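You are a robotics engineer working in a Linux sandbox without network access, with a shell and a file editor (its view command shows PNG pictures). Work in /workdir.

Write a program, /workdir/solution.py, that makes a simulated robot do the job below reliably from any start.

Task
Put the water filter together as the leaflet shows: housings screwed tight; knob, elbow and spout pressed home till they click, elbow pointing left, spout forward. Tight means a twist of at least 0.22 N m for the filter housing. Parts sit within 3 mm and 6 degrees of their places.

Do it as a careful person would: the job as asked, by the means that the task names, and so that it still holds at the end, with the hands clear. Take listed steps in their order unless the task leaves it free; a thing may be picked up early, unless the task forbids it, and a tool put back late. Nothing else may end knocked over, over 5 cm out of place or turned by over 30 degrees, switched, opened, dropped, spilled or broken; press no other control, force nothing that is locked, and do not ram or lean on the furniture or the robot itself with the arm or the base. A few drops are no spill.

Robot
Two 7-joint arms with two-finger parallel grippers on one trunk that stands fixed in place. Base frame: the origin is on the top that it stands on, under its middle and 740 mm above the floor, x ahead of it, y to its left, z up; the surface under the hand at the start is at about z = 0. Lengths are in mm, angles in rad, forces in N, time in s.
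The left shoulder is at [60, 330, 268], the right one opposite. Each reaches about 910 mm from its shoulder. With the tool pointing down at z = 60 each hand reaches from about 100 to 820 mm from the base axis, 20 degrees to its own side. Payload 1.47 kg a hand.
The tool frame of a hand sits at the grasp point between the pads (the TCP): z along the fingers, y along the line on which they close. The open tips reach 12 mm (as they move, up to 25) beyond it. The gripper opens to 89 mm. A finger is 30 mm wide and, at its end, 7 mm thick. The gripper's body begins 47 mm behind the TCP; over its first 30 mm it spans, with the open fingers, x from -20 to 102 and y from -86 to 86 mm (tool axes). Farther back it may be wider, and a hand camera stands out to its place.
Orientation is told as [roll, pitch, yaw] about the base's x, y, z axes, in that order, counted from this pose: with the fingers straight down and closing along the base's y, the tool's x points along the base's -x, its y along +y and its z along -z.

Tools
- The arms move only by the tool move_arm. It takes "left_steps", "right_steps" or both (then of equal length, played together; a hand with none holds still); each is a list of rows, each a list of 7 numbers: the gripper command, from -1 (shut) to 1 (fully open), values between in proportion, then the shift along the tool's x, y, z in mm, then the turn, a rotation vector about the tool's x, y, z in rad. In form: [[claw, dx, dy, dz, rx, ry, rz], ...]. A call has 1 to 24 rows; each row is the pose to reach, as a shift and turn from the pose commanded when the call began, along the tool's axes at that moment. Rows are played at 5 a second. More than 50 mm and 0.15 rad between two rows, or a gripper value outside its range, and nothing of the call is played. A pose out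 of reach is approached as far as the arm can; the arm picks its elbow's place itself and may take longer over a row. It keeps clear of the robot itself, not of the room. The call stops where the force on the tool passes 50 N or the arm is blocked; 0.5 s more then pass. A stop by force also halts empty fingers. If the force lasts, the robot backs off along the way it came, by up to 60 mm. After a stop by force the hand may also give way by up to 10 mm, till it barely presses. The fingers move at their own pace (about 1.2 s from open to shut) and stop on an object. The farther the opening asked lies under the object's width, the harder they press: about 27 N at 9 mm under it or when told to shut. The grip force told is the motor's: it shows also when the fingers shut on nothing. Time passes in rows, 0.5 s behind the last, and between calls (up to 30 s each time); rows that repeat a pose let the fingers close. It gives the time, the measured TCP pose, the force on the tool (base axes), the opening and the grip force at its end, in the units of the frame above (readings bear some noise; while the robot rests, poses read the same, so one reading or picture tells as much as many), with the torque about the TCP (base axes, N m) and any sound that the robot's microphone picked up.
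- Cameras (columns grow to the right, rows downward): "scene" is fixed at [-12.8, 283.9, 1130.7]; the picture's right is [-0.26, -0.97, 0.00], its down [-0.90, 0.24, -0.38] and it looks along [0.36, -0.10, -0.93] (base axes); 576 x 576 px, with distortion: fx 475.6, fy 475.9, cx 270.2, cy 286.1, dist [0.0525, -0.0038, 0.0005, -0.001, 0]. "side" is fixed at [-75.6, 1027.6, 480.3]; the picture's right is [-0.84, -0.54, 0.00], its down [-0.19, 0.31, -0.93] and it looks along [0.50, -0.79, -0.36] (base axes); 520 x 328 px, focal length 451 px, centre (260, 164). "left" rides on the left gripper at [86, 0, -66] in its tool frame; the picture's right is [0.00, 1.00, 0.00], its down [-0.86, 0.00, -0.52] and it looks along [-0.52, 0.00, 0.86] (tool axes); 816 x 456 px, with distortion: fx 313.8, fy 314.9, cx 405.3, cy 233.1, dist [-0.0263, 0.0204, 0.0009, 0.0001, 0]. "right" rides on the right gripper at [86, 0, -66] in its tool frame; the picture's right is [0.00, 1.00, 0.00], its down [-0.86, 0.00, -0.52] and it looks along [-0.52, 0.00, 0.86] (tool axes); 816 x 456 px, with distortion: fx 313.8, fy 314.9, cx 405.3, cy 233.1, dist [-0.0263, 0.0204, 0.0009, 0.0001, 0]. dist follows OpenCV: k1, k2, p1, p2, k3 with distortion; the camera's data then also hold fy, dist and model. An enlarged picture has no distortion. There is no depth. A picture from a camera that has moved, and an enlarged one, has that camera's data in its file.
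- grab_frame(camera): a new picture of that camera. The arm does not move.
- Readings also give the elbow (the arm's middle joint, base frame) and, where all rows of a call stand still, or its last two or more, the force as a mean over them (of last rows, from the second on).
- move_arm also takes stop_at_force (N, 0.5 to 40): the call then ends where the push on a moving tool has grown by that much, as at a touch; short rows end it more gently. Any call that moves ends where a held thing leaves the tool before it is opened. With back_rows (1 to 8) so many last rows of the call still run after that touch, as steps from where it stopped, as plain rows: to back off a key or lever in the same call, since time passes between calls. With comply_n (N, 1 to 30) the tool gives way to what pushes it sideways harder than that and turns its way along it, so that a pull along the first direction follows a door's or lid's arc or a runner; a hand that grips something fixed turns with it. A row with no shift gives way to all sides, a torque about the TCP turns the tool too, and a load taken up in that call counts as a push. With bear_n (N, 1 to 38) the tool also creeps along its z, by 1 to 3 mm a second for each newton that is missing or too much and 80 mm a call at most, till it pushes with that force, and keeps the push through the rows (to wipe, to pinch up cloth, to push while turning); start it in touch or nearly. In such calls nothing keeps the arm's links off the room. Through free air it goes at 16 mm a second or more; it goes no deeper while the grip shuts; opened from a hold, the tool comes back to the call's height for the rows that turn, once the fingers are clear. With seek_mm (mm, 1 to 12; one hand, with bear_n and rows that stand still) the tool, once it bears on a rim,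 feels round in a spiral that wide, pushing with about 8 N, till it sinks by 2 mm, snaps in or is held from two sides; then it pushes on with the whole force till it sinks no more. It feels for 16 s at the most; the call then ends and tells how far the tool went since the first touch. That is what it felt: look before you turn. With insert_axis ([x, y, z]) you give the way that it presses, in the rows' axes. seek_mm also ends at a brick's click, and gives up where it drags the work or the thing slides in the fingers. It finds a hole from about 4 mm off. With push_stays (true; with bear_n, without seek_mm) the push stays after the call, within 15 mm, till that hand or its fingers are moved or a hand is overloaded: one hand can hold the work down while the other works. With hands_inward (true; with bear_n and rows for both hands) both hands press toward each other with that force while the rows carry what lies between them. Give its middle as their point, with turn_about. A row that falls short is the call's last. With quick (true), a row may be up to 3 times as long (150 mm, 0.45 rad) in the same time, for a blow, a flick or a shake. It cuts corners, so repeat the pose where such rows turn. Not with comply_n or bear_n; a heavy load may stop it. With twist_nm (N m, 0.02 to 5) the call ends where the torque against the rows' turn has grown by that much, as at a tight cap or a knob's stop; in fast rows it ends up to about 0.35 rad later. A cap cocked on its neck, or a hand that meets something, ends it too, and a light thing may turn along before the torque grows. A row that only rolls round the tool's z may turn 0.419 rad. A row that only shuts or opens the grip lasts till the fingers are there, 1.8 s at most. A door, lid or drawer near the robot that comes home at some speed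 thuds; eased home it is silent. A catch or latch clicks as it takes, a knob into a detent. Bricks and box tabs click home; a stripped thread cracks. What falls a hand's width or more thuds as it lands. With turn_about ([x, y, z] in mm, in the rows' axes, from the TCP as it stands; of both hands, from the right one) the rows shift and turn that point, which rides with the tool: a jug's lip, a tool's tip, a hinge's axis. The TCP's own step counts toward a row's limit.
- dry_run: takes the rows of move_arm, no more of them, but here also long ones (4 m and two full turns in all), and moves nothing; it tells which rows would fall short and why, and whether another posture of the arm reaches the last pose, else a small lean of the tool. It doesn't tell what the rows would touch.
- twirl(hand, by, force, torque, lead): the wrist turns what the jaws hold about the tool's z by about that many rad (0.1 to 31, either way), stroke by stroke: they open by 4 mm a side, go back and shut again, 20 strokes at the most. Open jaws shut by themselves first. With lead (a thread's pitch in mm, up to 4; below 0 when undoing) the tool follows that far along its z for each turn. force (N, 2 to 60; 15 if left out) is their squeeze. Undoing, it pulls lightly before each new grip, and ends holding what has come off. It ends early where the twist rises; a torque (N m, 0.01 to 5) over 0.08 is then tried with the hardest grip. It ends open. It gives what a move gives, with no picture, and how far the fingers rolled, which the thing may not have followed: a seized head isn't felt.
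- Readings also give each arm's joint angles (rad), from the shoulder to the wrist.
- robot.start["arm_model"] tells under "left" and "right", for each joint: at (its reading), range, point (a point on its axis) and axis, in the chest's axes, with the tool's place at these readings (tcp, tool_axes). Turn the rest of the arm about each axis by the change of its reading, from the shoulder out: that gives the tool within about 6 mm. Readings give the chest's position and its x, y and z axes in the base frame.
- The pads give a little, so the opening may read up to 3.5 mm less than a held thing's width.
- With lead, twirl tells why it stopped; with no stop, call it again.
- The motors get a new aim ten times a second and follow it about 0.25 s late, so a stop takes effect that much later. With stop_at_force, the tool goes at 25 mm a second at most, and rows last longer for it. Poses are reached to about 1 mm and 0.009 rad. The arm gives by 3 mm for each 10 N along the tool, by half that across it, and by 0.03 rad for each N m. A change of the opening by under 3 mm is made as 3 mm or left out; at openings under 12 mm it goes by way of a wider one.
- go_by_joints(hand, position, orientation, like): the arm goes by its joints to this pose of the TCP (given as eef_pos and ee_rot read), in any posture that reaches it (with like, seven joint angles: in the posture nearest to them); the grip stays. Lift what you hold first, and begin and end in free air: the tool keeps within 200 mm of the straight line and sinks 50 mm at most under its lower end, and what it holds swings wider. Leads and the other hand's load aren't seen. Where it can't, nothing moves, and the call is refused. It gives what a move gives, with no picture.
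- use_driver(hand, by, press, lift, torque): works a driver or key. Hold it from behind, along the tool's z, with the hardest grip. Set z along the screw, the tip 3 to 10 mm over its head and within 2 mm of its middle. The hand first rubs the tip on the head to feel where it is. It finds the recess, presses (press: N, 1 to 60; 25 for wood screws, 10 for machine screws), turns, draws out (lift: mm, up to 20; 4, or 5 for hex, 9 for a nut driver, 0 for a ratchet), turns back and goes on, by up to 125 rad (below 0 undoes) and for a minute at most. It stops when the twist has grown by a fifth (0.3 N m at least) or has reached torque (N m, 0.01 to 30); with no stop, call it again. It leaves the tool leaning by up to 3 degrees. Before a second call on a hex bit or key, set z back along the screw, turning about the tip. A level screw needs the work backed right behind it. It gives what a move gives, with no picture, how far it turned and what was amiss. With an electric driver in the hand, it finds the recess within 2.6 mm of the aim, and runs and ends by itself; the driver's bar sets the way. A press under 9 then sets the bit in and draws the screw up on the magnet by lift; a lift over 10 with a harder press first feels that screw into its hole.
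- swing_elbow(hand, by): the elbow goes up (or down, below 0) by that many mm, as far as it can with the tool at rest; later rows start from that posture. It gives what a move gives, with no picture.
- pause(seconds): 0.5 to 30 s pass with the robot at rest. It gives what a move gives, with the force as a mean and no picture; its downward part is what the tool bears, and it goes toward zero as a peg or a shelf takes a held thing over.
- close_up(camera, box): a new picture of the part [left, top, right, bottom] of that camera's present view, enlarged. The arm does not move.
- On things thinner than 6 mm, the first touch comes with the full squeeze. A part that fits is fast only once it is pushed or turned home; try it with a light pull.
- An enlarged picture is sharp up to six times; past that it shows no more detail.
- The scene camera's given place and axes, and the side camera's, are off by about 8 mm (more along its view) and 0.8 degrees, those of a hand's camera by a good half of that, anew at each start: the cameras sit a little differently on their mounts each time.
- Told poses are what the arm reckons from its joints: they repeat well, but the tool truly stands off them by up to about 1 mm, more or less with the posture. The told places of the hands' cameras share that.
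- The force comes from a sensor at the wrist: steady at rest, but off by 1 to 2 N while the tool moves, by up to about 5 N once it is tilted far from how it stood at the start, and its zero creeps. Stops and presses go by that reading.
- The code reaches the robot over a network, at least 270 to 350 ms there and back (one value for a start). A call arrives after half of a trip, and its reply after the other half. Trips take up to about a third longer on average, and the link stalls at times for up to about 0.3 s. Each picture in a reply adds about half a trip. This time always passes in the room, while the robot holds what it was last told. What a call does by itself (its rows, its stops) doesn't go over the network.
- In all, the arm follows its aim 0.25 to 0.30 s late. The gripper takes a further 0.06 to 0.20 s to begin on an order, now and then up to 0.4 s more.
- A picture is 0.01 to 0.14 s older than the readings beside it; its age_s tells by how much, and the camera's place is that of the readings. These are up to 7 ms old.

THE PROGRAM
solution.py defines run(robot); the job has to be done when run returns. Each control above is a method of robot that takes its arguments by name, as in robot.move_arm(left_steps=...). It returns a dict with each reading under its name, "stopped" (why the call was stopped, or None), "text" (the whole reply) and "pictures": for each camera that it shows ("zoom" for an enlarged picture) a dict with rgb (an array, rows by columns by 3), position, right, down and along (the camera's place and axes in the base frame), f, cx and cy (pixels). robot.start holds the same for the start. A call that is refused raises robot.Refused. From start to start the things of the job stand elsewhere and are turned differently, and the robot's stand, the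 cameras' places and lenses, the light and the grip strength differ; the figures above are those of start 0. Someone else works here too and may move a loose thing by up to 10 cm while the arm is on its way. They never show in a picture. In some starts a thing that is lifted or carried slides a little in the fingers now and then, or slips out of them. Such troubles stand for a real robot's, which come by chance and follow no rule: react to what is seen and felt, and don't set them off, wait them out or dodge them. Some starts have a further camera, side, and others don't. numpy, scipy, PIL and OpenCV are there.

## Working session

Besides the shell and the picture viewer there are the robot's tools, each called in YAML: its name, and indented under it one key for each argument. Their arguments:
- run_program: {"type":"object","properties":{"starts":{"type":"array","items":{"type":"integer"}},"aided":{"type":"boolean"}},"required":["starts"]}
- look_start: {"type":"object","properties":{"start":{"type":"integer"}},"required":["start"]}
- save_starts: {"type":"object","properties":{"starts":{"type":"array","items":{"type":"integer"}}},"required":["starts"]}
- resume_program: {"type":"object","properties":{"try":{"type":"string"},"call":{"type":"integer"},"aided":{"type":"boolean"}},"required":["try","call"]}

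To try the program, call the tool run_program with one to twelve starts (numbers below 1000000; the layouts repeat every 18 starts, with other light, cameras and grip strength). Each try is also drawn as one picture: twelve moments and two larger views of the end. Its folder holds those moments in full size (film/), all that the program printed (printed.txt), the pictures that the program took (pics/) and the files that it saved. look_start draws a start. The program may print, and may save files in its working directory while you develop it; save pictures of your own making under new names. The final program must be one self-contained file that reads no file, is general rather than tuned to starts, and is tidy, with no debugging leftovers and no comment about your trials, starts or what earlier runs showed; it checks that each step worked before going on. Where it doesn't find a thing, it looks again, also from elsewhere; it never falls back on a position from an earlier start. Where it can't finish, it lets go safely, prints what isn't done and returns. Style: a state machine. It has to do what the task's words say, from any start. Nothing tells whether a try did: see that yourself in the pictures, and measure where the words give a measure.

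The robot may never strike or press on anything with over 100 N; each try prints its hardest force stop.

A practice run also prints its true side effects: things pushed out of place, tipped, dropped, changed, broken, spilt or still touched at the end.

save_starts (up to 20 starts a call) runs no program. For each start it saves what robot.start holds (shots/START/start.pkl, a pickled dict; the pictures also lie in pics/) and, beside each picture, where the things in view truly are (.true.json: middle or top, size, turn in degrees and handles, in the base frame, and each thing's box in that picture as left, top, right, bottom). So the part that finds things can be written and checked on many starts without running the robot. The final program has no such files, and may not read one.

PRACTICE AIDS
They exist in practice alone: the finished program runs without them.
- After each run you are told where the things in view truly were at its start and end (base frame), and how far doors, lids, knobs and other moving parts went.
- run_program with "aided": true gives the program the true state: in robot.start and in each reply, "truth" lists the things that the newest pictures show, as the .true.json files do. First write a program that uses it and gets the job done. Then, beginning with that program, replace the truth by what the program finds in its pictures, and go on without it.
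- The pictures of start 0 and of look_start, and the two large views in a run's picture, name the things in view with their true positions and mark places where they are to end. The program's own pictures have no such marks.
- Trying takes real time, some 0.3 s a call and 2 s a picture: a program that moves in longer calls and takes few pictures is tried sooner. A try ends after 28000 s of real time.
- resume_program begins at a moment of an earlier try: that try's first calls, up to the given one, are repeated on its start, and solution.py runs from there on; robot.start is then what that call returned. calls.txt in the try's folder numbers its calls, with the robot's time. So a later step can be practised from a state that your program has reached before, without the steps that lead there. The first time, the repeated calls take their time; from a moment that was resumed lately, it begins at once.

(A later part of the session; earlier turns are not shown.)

```bash
cd /workdir; ls; ls dev; cat dev/lib0.py dev/kin.py dev/e_common.py
```

```text
dev
pics
runs
shots
solution.py
start0
tr.py
e1.py
e2.py
e3.py
e4.py
e5.py
e6.py
e_common.py
fing.py
kin.py
lib0.py
m9l.npy
m9lt.npy
m9r.npy
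m9rt.npy
mont.py
off.py
p1_geom.py
p2_outline.py
p3_view.py
util.py
import numpy as np, cv2, pickle
from scipy.spatial.transform import Rotation as Rot
R0=np.diag([-1.,1,-1])
def rz(a): return Rot.from_euler('z',a,degrees=True).as_matrix()
def ry(a): return Rot.from_euler('y',a,degrees=True).as_matrix()
def rx(a): return Rot.from_euler('x',a,degrees=True).as_matrix()
def ori(yaw=0,pitch=0,roll=0): return rz(yaw)@ry(pitch)@rx(roll)@R0
class B:
    def __init__(s,robot):
        s.robot=robot; s.r=dict(robot.start); s.g={'left':1,'right':1}; s.n=0; s.log=[]
    def upd(s,r):
        s.r.update(r); return r
    def pose(s,h):
        return np.array(s.r[h+'_eef_pos'],float), Rot.from_euler('xyz',s.r[h+'_ee_rot']).as_matrix()@R0
    def show(s,h,tag=''):
        r=s.r
        extra=[l for l in r['text'].split('\n') if not l.startswith(('left_','right_','chest','t:')) and 'joints allow' not in l]
        print(tag,r['t'],r[h+'_eef_pos'],r[h+'_ee_rot'],'F',r[h+'_wrist_force'],'T',r[h+'_torque'],'o',r[h+'_opening'],r[h+'_gripper_force'],(r['stopped'] or '')[:60],[e[:200] for e in extra if not e.startswith('stopped')] or '')
    def go(s,h,p,R=None,g=None,step=40,hold=0,**kw):
        p0,Rc=s.pose(h)
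        if R is None: R=Rc
        if g is not None: s.g[h]=g
        d=Rc.T@(np.array(p,float)-p0); w=Rot.from_matrix(Rc.T@R).as_rotvec()
        n=int(max(np.linalg.norm(d)/step,np.linalg.norm(w)/.13))+1
        if n+hold>24:
            f=20/n
            r=s.go(h,p0+Rc@d*f,Rc@Rot.from_rotvec(w*f).as_matrix(),step=step*1.001,**kw)
            if r['stopped']: return r
            return s.go(h,p,R,step=step,hold=hold,**kw)
        rows=[[s.g[h],*(d*k/n),*(w*k/n)] for k in range(1,n+1)]
        rows+=rows[-1:]*hold
        rows=[[float(x) for x in q] for q in rows]
        return s.upd(s.robot.move_arm(**{h+'_steps':rows},**kw))
    def grip(s,h,mm):
        s.g[h]=float(np.clip(mm/44.5-1,-1,1))
        return s.upd(s.robot.move_arm(**{h+'_steps':[[s.g[h],0,0,0,0,0,0]]}))
    def goj(s,h,p,R,like=None):
        e=Rot.from_matrix(R@R0.T).as_euler('xyz')
        kw={} if like is None else {'like':[float(x) for x in like]}
        return s.upd(s.robot.go_by_joints(hand=h,position=[float(x) for x in p],orientation=[float(x) for x in e],**kw))
    def snap(s,h,name,P=None,half=40):
        if P is None:
            r=s.robot.grab_frame(camera=h); pic=r['pictures'][h]
        else:
            p,R=s.pose(h); c=p+R@np.array([86,0,-66.]); A=R@np.array([[0,1,0],[-.8562,0,-.5167],[-.5167,0,.8562]]).T
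            q=A.T@(np.array(P,float)-c); u=405.3+313.8*q[0]/q[2]; v=233.1+314.9*q[1]/q[2]; hh=313.8*half/q[2]; ww=hh*816/456
            box=[max(0,int(u-ww)),max(0,int(v-hh)),min(816,int(u+ww)),min(456,int(v+hh))]
            r=s.robot.close_up(camera=h,box=box); pic=r['pictures']['zoom']
        pickle.dump(dict(pic=pic,pose=s.pose(h) if h in s.g else None,truth=r.get('truth'),opening=s.r.get(h+'_opening')),open(name+'.pkl','wb'))
        cv2.imwrite(name+'.png',pic['rgb'][:,:,::-1])
        return pic
    def aim(s,h,P,dist,R,off=0):
        c=np.array(P,float)-dist*(R@Rot.from_euler('y',-off,degrees=True).as_matrix()@np.array([-.5167,0,.8562]))
        return s.go(h,c-R@np.array([86,0,-66.]),R)
class Kin:
    def __init__(s,m,chest):
        s.at=np.array(m['at']); s.lo,s.hi=np.array(m['range']).T
        s.P=np.array(m['point'])+chest; s.A=np.array(m['axis']); s.A/=np.linalg.norm(s.A,axis=1)[:,None]
        s.tcp=np.array(m['tcp'])+chest; s.R=Rot.from_matrix(np.array(m['tool_axes']).T).as_matrix()
    def fk(s,q):
        Rs=Rot.from_rotvec(s.A*(np.array(q)-s.at)[:,None]).as_matrix()
        R=np.eye(3);t=np.zeros(3);P=[];A=[]
        for i in range(7):
            P.append(R@s.P[i]+t);A.append(R@s.A[i])
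            t=t+R@(s.P[i]-Rs[i]@s.P[i]);R=R@Rs[i]
        return R@s.tcp+t,R@s.R,np.array(P),np.array(A)
    def ik(s,p,R,q0,ref=None,it=100):
        q=np.array(q0,float)
        for k in range(it):
            t,Rc,P,A=s.fk(q)
            e=np.r_[(p-t)/300,Rot.from_matrix(R@Rc.T).as_rotvec()]
            J=np.vstack([np.cross(A,t-P).T/300,A.T])
            Ji=J.T@np.linalg.inv(J@J.T+1e-4*np.eye(6))
            d=Ji@e
            if ref is not None and k<it-10: d+=(np.eye(7)-Ji@J)@(ref-q)*.3
            d*=min(1,.3/np.abs(d).max()+1e-9)
            q=np.clip(q+d,s.lo+.02,s.hi-.02)
        return q,np.linalg.norm(e)
def nat(b,h,p,R):
    k=Kin(b.robot.start['arm_model'][h],np.array([0,0,268.]))
    sh=k.P[0]; az=np.arctan2(p[1]-sh[1],p[0]-sh[0])*k.A[0][2]
    best=None
    for q7 in (-2,0,2):
        q,e=k.ik(np.array(p,float),R,[az,0,0,1.8,0,1.3,q7],ref=np.array([az,0,0,1.8,0,1.3,q7])*0+np.array([az,0,0,1.8,0,1.3,0]),it=5)
        for it in range(30):
            ref=q.copy(); ref[2]=0
            q,e=k.ik(np.array(p,float),R,q,ref=ref,it=14)
        c=e*100+abs(q[2])
        if best is None or c<best[0]: best=(c,q)
    return best[1]
def gon(b,h,p,R):
    q=nat(b,h,p,R)
    try:
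        r=b.goj(h,p,R,q); b.show(h,'goj'); print('   want',np.round(q,2),'got',r[h+'_joint angles'])
    except b.robot.Refused as e: print('refused',e,np.round(q,2))
def camto(P,dist,R):
    return np.array(P,float)-dist*(R@np.array([-.5167,0,.8562]))-R@np.array([86,0,-66.])
def tip(w): return 12+np.sqrt(55**2-(w/2-8.9)**2)-42
def tru(b,name,near=None):
    r=b.robot.grab_frame(camera='scene'); r2=b.robot.grab_frame(camera='side')
    for t in {str(t['centre']):t for t in r['truth']+r2['truth']}.values():
        if name in t['name'] and (near is None or np.linalg.norm(np.array(t['centre'][:2])-near[:2])<45): print('   TRUE',t['name'],t['centre'],t['yaw'],t['tilt'],{k:v for k,v in t.items() if k not in('name','centre','size','yaw','tilt','foot_top_z','box')} or '')
BY=-161.5
def onbase(x,y,z): return np.array([500.6,-9.3,0])+rz(BY)@[x,y,z]
def up(b,h,z,**k):
    p,R=b.pose(h); return b.go(h,[p[0],p[1],z],R,**k)
def tr(b,name,near=None,rad=45):
    for t in b.r.get('truth',[]):
        if name in t['name'] and (near is None or np.linalg.norm(np.array(t['centre'][:2])-np.array(near[:2]))<rad): print('      ->',t['name'],t['centre'],t['yaw'],t['tilt'],{k:v for k,v in t.items() if k not in('name','centre','size','yaw','tilt','foot_top_z','box')} or '')
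```

```bash
cd /workdir; cat dev/p1_geom.py dev/p2_outline.py dev/p3_view.py dev/util.py; cat dev/e6.py; cat tr.py; python3 tr.py 9
```

```text
import itertools
from dataclasses import dataclass, field

import cv2
import numpy as np
from scipy.spatial.transform import Rotation
from scipy.stats import qmc

# --------------------------------------------------------------------------------------
# Frames: 4 x 4 matrices, lengths in mm
# --------------------------------------------------------------------------------------

X, Y, Z = np.eye(3)


def frame(origin=(0, 0, 0), axes=np.eye(3)):
    pose = np.eye(4)
    pose[:3, :3], pose[:3, 3] = axes, origin
    return pose


def turn(axis, angle):
    return frame(axes=Rotation.from_rotvec(np.asarray(axis, float) * angle).as_matrix())


def inverse(pose):
    return frame(-pose[:3, :3].T @ pose[:3, 3], pose[:3, :3].T)


def apply(pose, points):
    return np.asarray(points, float) @ pose[:3, :3].T + pose[:3, 3]


def raised(pose, height):
    return frame(Z * height) @ pose


def unit(vectors):
    return vectors / (np.linalg.norm(vectors, axis=-1, keepdims=True) + 1e-12)


def rotvec(pose):
    return Rotation.from_matrix(pose[:3, :3]).as_rotvec()


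def distance(one, other):
    return float(np.linalg.norm(one[:3, 3] - other[:3, 3]))


def angle_between(one, other):
    return float(np.arccos(np.clip(unit(one) @ unit(other), -1, 1)))


def box_corners(low, high):
    return np.array(list(itertools.product(*zip(low, high))), float)


# --------------------------------------------------------------------------------------
# Outlines. A feature maps the eye's place to edge points, their tangents and the
# directions in which its colour ends; a shape is a list of (colour, feature).
# --------------------------------------------------------------------------------------


def round_about(radius):
    angles = np.linspace(0, 2 * np.pi, int(np.clip(2 * radius, 20, 44)), endpoint=False)
    outward = np.c_[np.cos(angles), np.sin(angles), 0 * angles]
    return outward, np.cross(Z, outward)


def circle(centre, radius, facing=1):
    """A round edge on a face that looks up (facing 1) or down (facing -1)."""
    outward, tangent = round_about(radius)

    def feature(eye):
        count = len(outward) if (eye[2] - centre[2]) * facing > 0 else 0
        return centre + radius * outward[:count], tangent[:count], outward[:count]
    return feature


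def rims(radius, low, high, side=1):
    """The stretches of a cylinder's two rims that bound it (side 1) or its bore (side -1)."""
    outward, tangent = round_about(radius)

    def feature(eye):
        found = []
        for height, facing in ((low, -1), (high, 1)):
            points = radius * outward + height * Z
            wall_seen = side * np.sum(outward * (eye - points), 1) > 0
            bounds = wall_seen != ((eye[2] - height) * facing > 0)
            found.append((points[bounds], tangent[bounds], side * outward[bounds] + facing * Z))
        return tuple(np.concatenate(column) for column in zip(*found))
    return feature


def tube(path, radius):
    """Both flanks of a round rod along the path."""
    path = np.asarray(path, float)
    tangent = unit(np.gradient(path, axis=0))

    def feature(eye):
        sight = eye - path
        sight -= tangent * np.sum(sight * tangent, 1, keepdims=True)
        lean = np.minimum(radius / np.linalg.norm(sight, axis=1, keepdims=True), 1)
        across = np.cross(tangent, unit(sight)) * np.sqrt(1 - lean ** 2)
        outward = np.concatenate([lean * unit(sight) + across, lean * unit(sight) - across])
        return np.tile(path, (2, 1)) + radius * outward, np.tile(tangent, (2, 1)), outward
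    return feature


def spaced(start, end, step=3.0):
    count = max(2, int(np.linalg.norm(np.subtract(end, start)) / step) + 1)
    return np.linspace(start, end, count)


def flanks(radius, low, high):
    return tube(spaced(low * Z, high * Z, max(2.0, (high - low) / 14)), radius)


def line(start, end, outward, step=3.0, only_from_inside=False):
    """A straight edge, if need be only where the face beyond it is turned from the eye."""
    points = spaced(start, end, step)
    tangent, outward = (np.tile(unit(np.array(v, float)), (len(points), 1))
                        for v in (points[1] - points[0], outward))

    def feature(eye):
        count = 0 if only_from_inside and (eye - points[0]) @ outward[0] > 0 else len(points)
        return points[:count], tangent[:count], outward[:count]
    return feature


def oblong(centre, half_x, half_y, corner, **manner):
    """The four sides of a level rectangle, without its corners."""
    sides = []
    for outward, along, reach, length in ((X, Y, half_x, half_y), (Y, X, half_y, half_x)):
        for sign in (1, -1):
            middle, half = centre + sign * reach * outward, (length - corner) * along
            sides.append(line(middle - half, middle + half, sign * outward, **manner))
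    return sides


def placed(pose, feature):
    back = inverse(pose)

    def moved(eye):
        points, tangent, outward = feature(apply(back, eye))
        return apply(pose, points), tangent @ pose[:3, :3].T, outward @ pose[:3, :3].T
    return moved


def drum(colour, radius, low, high):
    return [(colour, rims(radius, low, high)), (colour, flanks(radius, low + 1, high - 1))]


# --------------------------------------------------------------------------------------
# Pictures, and fitting a shape's pose to them
# --------------------------------------------------------------------------------------

# Colour: (how much of it a pixel has, the step in that measure that makes a clear edge)
COLOURS = {
    "blue": (lambda r, g, b: (b - r) / (r + g + b), 0.10),
    "red": (lambda r, g, b: (r - g) / (r + g + b), 0.12),
    "yellow": (lambda r, g, b: (np.minimum(r, g) - b) / (r + g + b), 0.09),
    "green": (lambda r, g, b: (g - r) / (r + g + b), 0.07),
    "dark": (lambda r, g, b: -np.log(r + g + b), 0.25),
    "white": (lambda r, g, b: np.log(np.minimum(r, b)), 0.20),
    "plain": (lambda r, g, b: -(np.abs(g - r) + np.abs(g - b)) / (r + g + b), 0.05),
    "any": (lambda r, g, b: np.log(np.dstack([r, g, b])), 0.10),
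}


class View:
    """One picture with its camera's pose; hides() tells which points something covers."""

    def __init__(self, picture, pose):
        self.rgb, self.pose, self.eye = picture["rgb"], pose, pose[:3, 3]
        self.focal = np.array([picture["f"], picture.get("fy", picture["f"])])
        self.centre = np.array([picture["cx"], picture["cy"]])
        self.lens = np.array(picture.get("dist", np.zeros(5)), float)
        self.size = np.array(self.rgb.shape[1::-1])
        self.covers = []
        self._channels = {}

    def channel(self, colour):
        if colour not in self._channels:
            smooth = cv2.GaussianBlur(self.rgb.astype(np.float32), (0, 0), 0.9) + 10
            self._channels[colour] = COLOURS[colour][0](*cv2.split(smooth))
        return self._channels[colour]

    def project(self, points):
        local = (points - self.eye) @ self.pose[:3, :3]
        depth = np.maximum(local[..., 2], 1e-3)
        x, y = np.clip(local[..., 0] / depth, -3, 3), np.clip(local[..., 1] / depth, -3, 3)
        k1, k2, p1, p2, _ = self.lens
        r2 = x * x + y * y
        gain = 1 + r2 * (k1 + r2 * k2)
        bent = np.stack([x * gain + 2 * p1 * x * y + p2 * (r2 + 2 * x * x),
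                         y * gain + 2 * p2 * x * y + p1 * (r2 + 2 * y * y)], -1)
        return bent * self.focal + self.centre

    def at_height(self, pixels, height):
        """Where the pixels' rays meet a level plane."""
        flat = cv2.undistortPoints((np.reshape(pixels, (-1, 1, 2)) - self.centre) / self.focal,
                                   np.eye(3), self.lens).reshape(-1, 2)
        rays = np.c_[flat, np.ones(len(flat))] @ self.pose[:3, :3].T
        return self.eye + rays * ((height - self.eye[2]) / np.minimum(rays[:, 2:], -1e-3))

    def shows(self, points, border=3):
        pixels = self.project(points)
        shown = np.all((pixels > border) & (pixels < self.size - 1 - border), -1)
        shown &= (points - self.eye) @ self.pose[:3, 2] > 20
        for cover in self.covers:
            shown &= ~cover.hides(self.eye, points)
        return shown

    def sample(self, colour, pixels):
        pixels = pixels.astype(np.float32)
        return cv2.remap(self.channel(colour), pixels[..., 0], pixels[..., 1], cv2.INTER_LINEAR,
                         borderMode=cv2.BORDER_REPLICATE)

    def contrast(self, colour, inside, outside):
        """The step from outside to inside, in units of a clear edge."""
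        step = (self.sample(colour, inside) - self.sample(colour, outside)) / COLOURS[colour][1]
        return np.abs(step).max(-1) if colour == "any" else step


class Edges:
    """The edge points of one colour that a view should show of a shape at a pose."""

    def __init__(self, view, colour, points, tangent, outward, pivot, axes):
        self.view, self.colour = view, colour
        self.pixels = view.project(points)
        along = unit(view.project(points + 0.1 * tangent) - self.pixels)
        normal = np.c_[along[:, 1], -along[:, 0]]
        across = unit(np.cross(tangent, view.eye - points))
        across *= np.sign(np.sum(across * outward, 1, keepdims=True))
        scale = np.sum(normal * (view.project(points + 0.1 * across) - self.pixels), 1) / 0.1
        self.along, self.normal = along, normal * np.sign(scale)[:, None]
        self.scale = np.abs(scale) + 1e-6
        moves = [np.broadcast_to(axis, points.shape) for axis in axes.T]
        moves += [np.cross(axis, points - pivot) for axis in axes.T]
        self.flow = np.stack([view.project(points + 1e-3 * move) - self.pixels
                              for move in moves], -1) / 1e-3

    def votes(self, steps, slack):
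        """For each trial step of the pose, how many points lie on their edge within slack mm."""
        pixels = self.pixels + np.einsum("pij,sj->spi", self.flow, steps)
        gap = self.normal * np.maximum(slack * self.scale, 1.3)[:, None]
        return np.clip(self.view.contrast(self.colour, pixels - gap, pixels + gap), 0, 1).sum(1)

    def nearest(self, reach):
        """Each point's way in pixels to the best edge within reach mm, and that edge's contrast."""
        span = np.maximum(reach * self.scale, 2.0)[:, None]
        grid = np.linspace(-1, 1, 25)
        pixels = self.pixels[:, None] + self.normal[:, None] * (span * grid)[..., None]
        gap = (self.normal * np.maximum(span / 10, 1.2))[:, None]
        contrast = sum(self.view.contrast(self.colour, pixels + aside - gap, pixels + aside + gap)
                       for aside in self.along[:, None] * np.array([-1.5, 0, 1.5])[:, None, None, None]) / 3
        before, here, after = contrast[:, :-2], contrast[:, 1:-1], contrast[:, 2:]
        merit = np.sqrt(np.clip(here, 0, 4)) * (1 - 0.6 * grid[1:-1] ** 2)
        merit[(here < before) | (here < after)] = 0
        rows, best = np.arange(len(here)), merit.argmax(1)
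        before, here, after = before[rows, best], here[rows, best], after[rows, best]
        between = np.clip((after - before) / (2 * (2 * here - before - after) + 1e-9), -0.5, 0.5)
        offset = (grid[best + 1] + between * (grid[1] - grid[0])) * span[:, 0]
        return offset, np.where(merit[rows, best] > 0, here, 0)


def edges_of(shape, pose, views, axes):
    found = []
    for view in views:
        eye, by_colour = apply(inverse(pose), view.eye), {}
        for colour, feature in shape:
            by_colour.setdefault(colour, []).append(feature(eye))
        for colour, pieces in by_colour.items():
            points, tangent, outward = (np.concatenate(column) @ pose[:3, :3].T
                                        for column in zip(*pieces))
            points += pose[:3, 3]
            shown = view.shows(points)
            if shown.any():
                found.append(Edges(view, colour, points[shown], tangent[shown], outward[shown],
                                   pose[:3, 3], axes))
    return found


@dataclass
class Fit:
    pose: np.ndarray
    support: float = 0.0        # the share of the expected edge points that were found
    count: int = 0              # how many were found
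    doubt: np.ndarray = field(default_factory=lambda: np.full(6, np.inf))


TRIAL_STEPS = np.r_[np.zeros((1, 6)), 2 * qmc.Sobol(6, seed=1).random(1024) - 1]


def fit(shape, start, spread, views, axes=np.eye(3), grain=0.3):
    """Fit a pose that may lie off start by spread (three shifts, three turns, along axes).

    grain is how closely, in mm, the views can be expected to agree with the shape.
    """
    spread, total = np.maximum(spread, 1e-5), np.zeros(6)

    def pose():
        axes_now = Rotation.from_rotvec(axes @ total[3:]).as_matrix() @ start[:3, :3]
        return frame(start[:3, 3] + axes @ total[:3], axes_now)

    span = spread.astype(float)
    for _ in range(4):
        edges = edges_of(shape, pose(), views, axes)
        if not edges:
            return Fit(start)
        sweep = np.concatenate([np.abs(np.einsum("pi,pij->pj", e.normal, e.flow)) / e.scale[:, None]
                                for e in edges]).mean(0) * span
        slack = max(0.25 * np.linalg.norm(sweep), grain)
        steps = TRIAL_STEPS * span
        votes = sum(e.votes(steps, slack) for e in edges)
        total += steps[np.argmax(votes * (1 - 0.03 * np.sum(((total + steps) / spread) ** 2, 1)))]
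        span *= 0.45
        if slack <= 1.5 * grain:
            break

    for reach in np.maximum(np.array([2.5, 1.6, 1.0, 0.0, 0.0]) * slack, 3 * grain):
        edges = edges_of(shape, pose(), views, axes)
        if not edges:
            return Fit(start)
        offset, contrast = (np.concatenate(column) for column in zip(*(e.nearest(reach) for e in edges)))
        slope = np.concatenate([np.einsum("pi,pij->pj", e.normal, e.flow) for e in edges])
        noise = np.maximum(np.concatenate([e.scale for e in edges]) * reach / 3, 0.7)
        step = np.zeros(6)
        for _ in range(4):
            miss = (offset - slope @ step) / noise
            weight = np.clip(2 * contrast - 0.5, 0, 1) / (noise * (1 + miss ** 2)) ** 2
            stiffness = slope.T @ (weight[:, None] * slope) / 4 + np.diag(4 / spread ** 2)
            step = np.linalg.solve(stiffness, slope.T @ (weight * offset) / 4 - 4 * total / spread ** 2)
        total += step
    found = (np.abs(miss) < 1.5) & (contrast > 0.5)
    return Fit(pose(), found.mean(), int(found.sum()), np.sqrt(np.diag(np.linalg.inv(stiffness))))

import pickle,glob,json,sys,os,time
np.set_printoptions(precision=2,suppress=True,linewidth=170)
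CA_=Rotation.from_matrix(np.array([[0,1,0],[-.8562,0,-.5167],[-.5167,0,.8562]]).T).as_matrix()
def mount_(m): return frame([86.5,0,-66.8],CA_)@frame(m[:3],Rotation.from_rotvec(m[3:]).as_matrix())
MR=np.array([-0.71,-0.6,-6.1,-5.8e-3,-.85e-3,2.44e-3]); ML=np.array([-4.4,3.7,3.0,4.6e-3,-6e-3,-.7e-3])
def oldview(f,m):
    d=pickle.load(open(f,'rb')); v=View(d['pic'],frame(*d['pose'])@mount_(m)); v.d=d; return v
def overlay(v,items,scale=1):
    im=np.ascontiguousarray(cv2.resize(v.rgb,None,fx=scale,fy=scale)[:,:,::-1])
    for shape,pose in items:
        for e in edges_of(shape,pose,[v],np.eye(3)):
            off,con=e.nearest(1.)
            for p,o,c,s in zip(e.pixels,off,con,e.scale):
                cv2.circle(im,tuple(int(x) for x in ((p+.5)*scale-.5)*16),16,(0,255,0) if c>.5 and abs(o)<max(1.1,.5*s) else (0,0,255),-1,cv2.LINE_AA,4)
    return im
def sheet(ims,cols,w,out='/workdir/pics/a.png'):
    ims=[cv2.resize(i,(w,int(i.shape[0]*w/i.shape[1])),interpolation=cv2.INTER_AREA) for i in ims]
    H=max(i.shape[0] for i in ims); ims=[cv2.copyMakeBorder(i,0,H-i.shape[0],0,0,0) for i in ims]
    while len(ims)%cols: ims.append(ims[0]*0)
    cv2.imwrite(out,np.vstack([np.hstack(ims[i:i+cols]) for i in range(0,len(ims),cols)]))
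def run(robot):
    b=B(robot)
    gon(b,'right',[300,-400,300],ori(180))
    h='left'
    for S,w,px in (([250,452],54,-85),([349,438.5],50,0),([448,425],0,85)):
        R=ori(172); off=np.array([0,0,0.])
        if w==0: off=np.array([0,23.5,0])
        S=np.r_[S,0]+R@off
        gon(b,h,[S[0],S[1],150],R); b.grip(h,72 if w else 24); up(b,h,9+tip(w or 12),hold=1); b.show(h,'at seal')
        b.grip(h,w); b.show(h,f'grip{w}'); robot.grab_frame(camera='side')
        for z in (60,100,150):
            up(b,h,z); b.show(h); tr(b,'seal',S)
        R=ori(BY+90); P=onbase(px,14,0)+R@off
        gon(b,h,[P[0],P[1],150],R); b.go(h,[P[0],P[1],66+tip(w)],R,hold=2); b.show(h,'hover'); b.snap(h,f'sealh{w}'); tr(b,'seal',P)
        b.go(h,[P[0],P[1],33+tip(w)],R,step=2,stop_at_force=3); b.show(h,'down'); tr(b,'seal',P); b.snap(h,f'seall{w}')
        b.grip(h,66 if w else 22); b.show(h,'open'); tr(b,'seal',P); up(b,h,100);b.snap(h,f'seald{w}'); tr(b,'seal',P); up(b,h,200)
    R=ori(180-8)
    P=onbase(0,14,0)
    gon(b,h,[275,337,220],R); b.grip(h,60); up(b,h,65+tip(38)); b.grip(h,20); b.show(h,'cart'); up(b,h,250)
    R=ori(BY+90)
    gon(b,h,[P[0],P[1],250],R); b.go(h,[P[0],P[1],62+15+61+tip(38)],R,hold=2); b.show(h,'hover'); b.snap(h,'carth'); tr(b,'carbon')
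    for i in range(2):
        b.go(h,[P[0],P[1],36+61+tip(38)],R,step=3,stop_at_force=[5,15,25][i]); b.show(h,'press'); tr(b,'carbon')
    b.grip(h,60); up(b,h,250); tr(b,'carbon'); tr(b,'base')
    gon(b,'left',[250,560,330],ori(150))
import json,glob,pickle,sys
for s in map(int,sys.argv[1:]):
    th={}
    for f in sorted(glob.glob(f'shots/{s}/pics/*.true.json')):
        for t in json.load(open(f))['things']:
            th[(t['name'],tuple(t.get('centre',t.get('top',[]))))]=t
    d=pickle.load(open(f'shots/{s}/start.pkl','rb'))
    print('==',s,d['left_eef_pos'],d['right_eef_pos'],d['chest position'],list(d['pictures'])[3:],d['pictures']['scene']['position'])
    for k in sorted(th):
        t=th[k]
        if 'size' not in t: print('  ??',t); continue
        print('  ',t['name'].split()[-1] if 'cartridge' not in t['name'] else t['name'][:14],[int(x) for x in t['centre']],int(t['yaw']),t['tilt'],{a:b for a,b in t.items() if a not in('name','centre','size','yaw','tilt','foot_top_z','box')} or '', end=';')
    print()
== 9 [397.5, 235.7, 278.1] [381.2, -88.5, 356.5] [0.1, 0.1, 267.9] ['side'] [  97.1 -693.1  675.2]
   carbon cartrid [275, 337, 47] -13 0 ;   cartridge tray [341, 384, 6] -98 0 ;   housing [221, -226, 57] 3 0 ;   housing [321, -222, 57] 3 0 ;   housing [421, -217, 57] 3 0 ;   spout [427, -343, 88] 3 2 ;   knob [280, -325, 13] -7 0 ;   tray [324, -277, 10] -87 0 ;   elbow [326, -325, 28] 93 0 ;   mineral cartri [334, 330, 47] -8 0 ;   seal [250, 452, 15] -8 0 ;   seal [349, 438, 15] -8 0 ;   seal [448, 425, 15] -8 0 ;   sediment cartr [433, 316, 47] -8 0 ;   base [501, -9, 31] -161 0 ;   leaflet [640, 445, 133] -90 0 ;
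```

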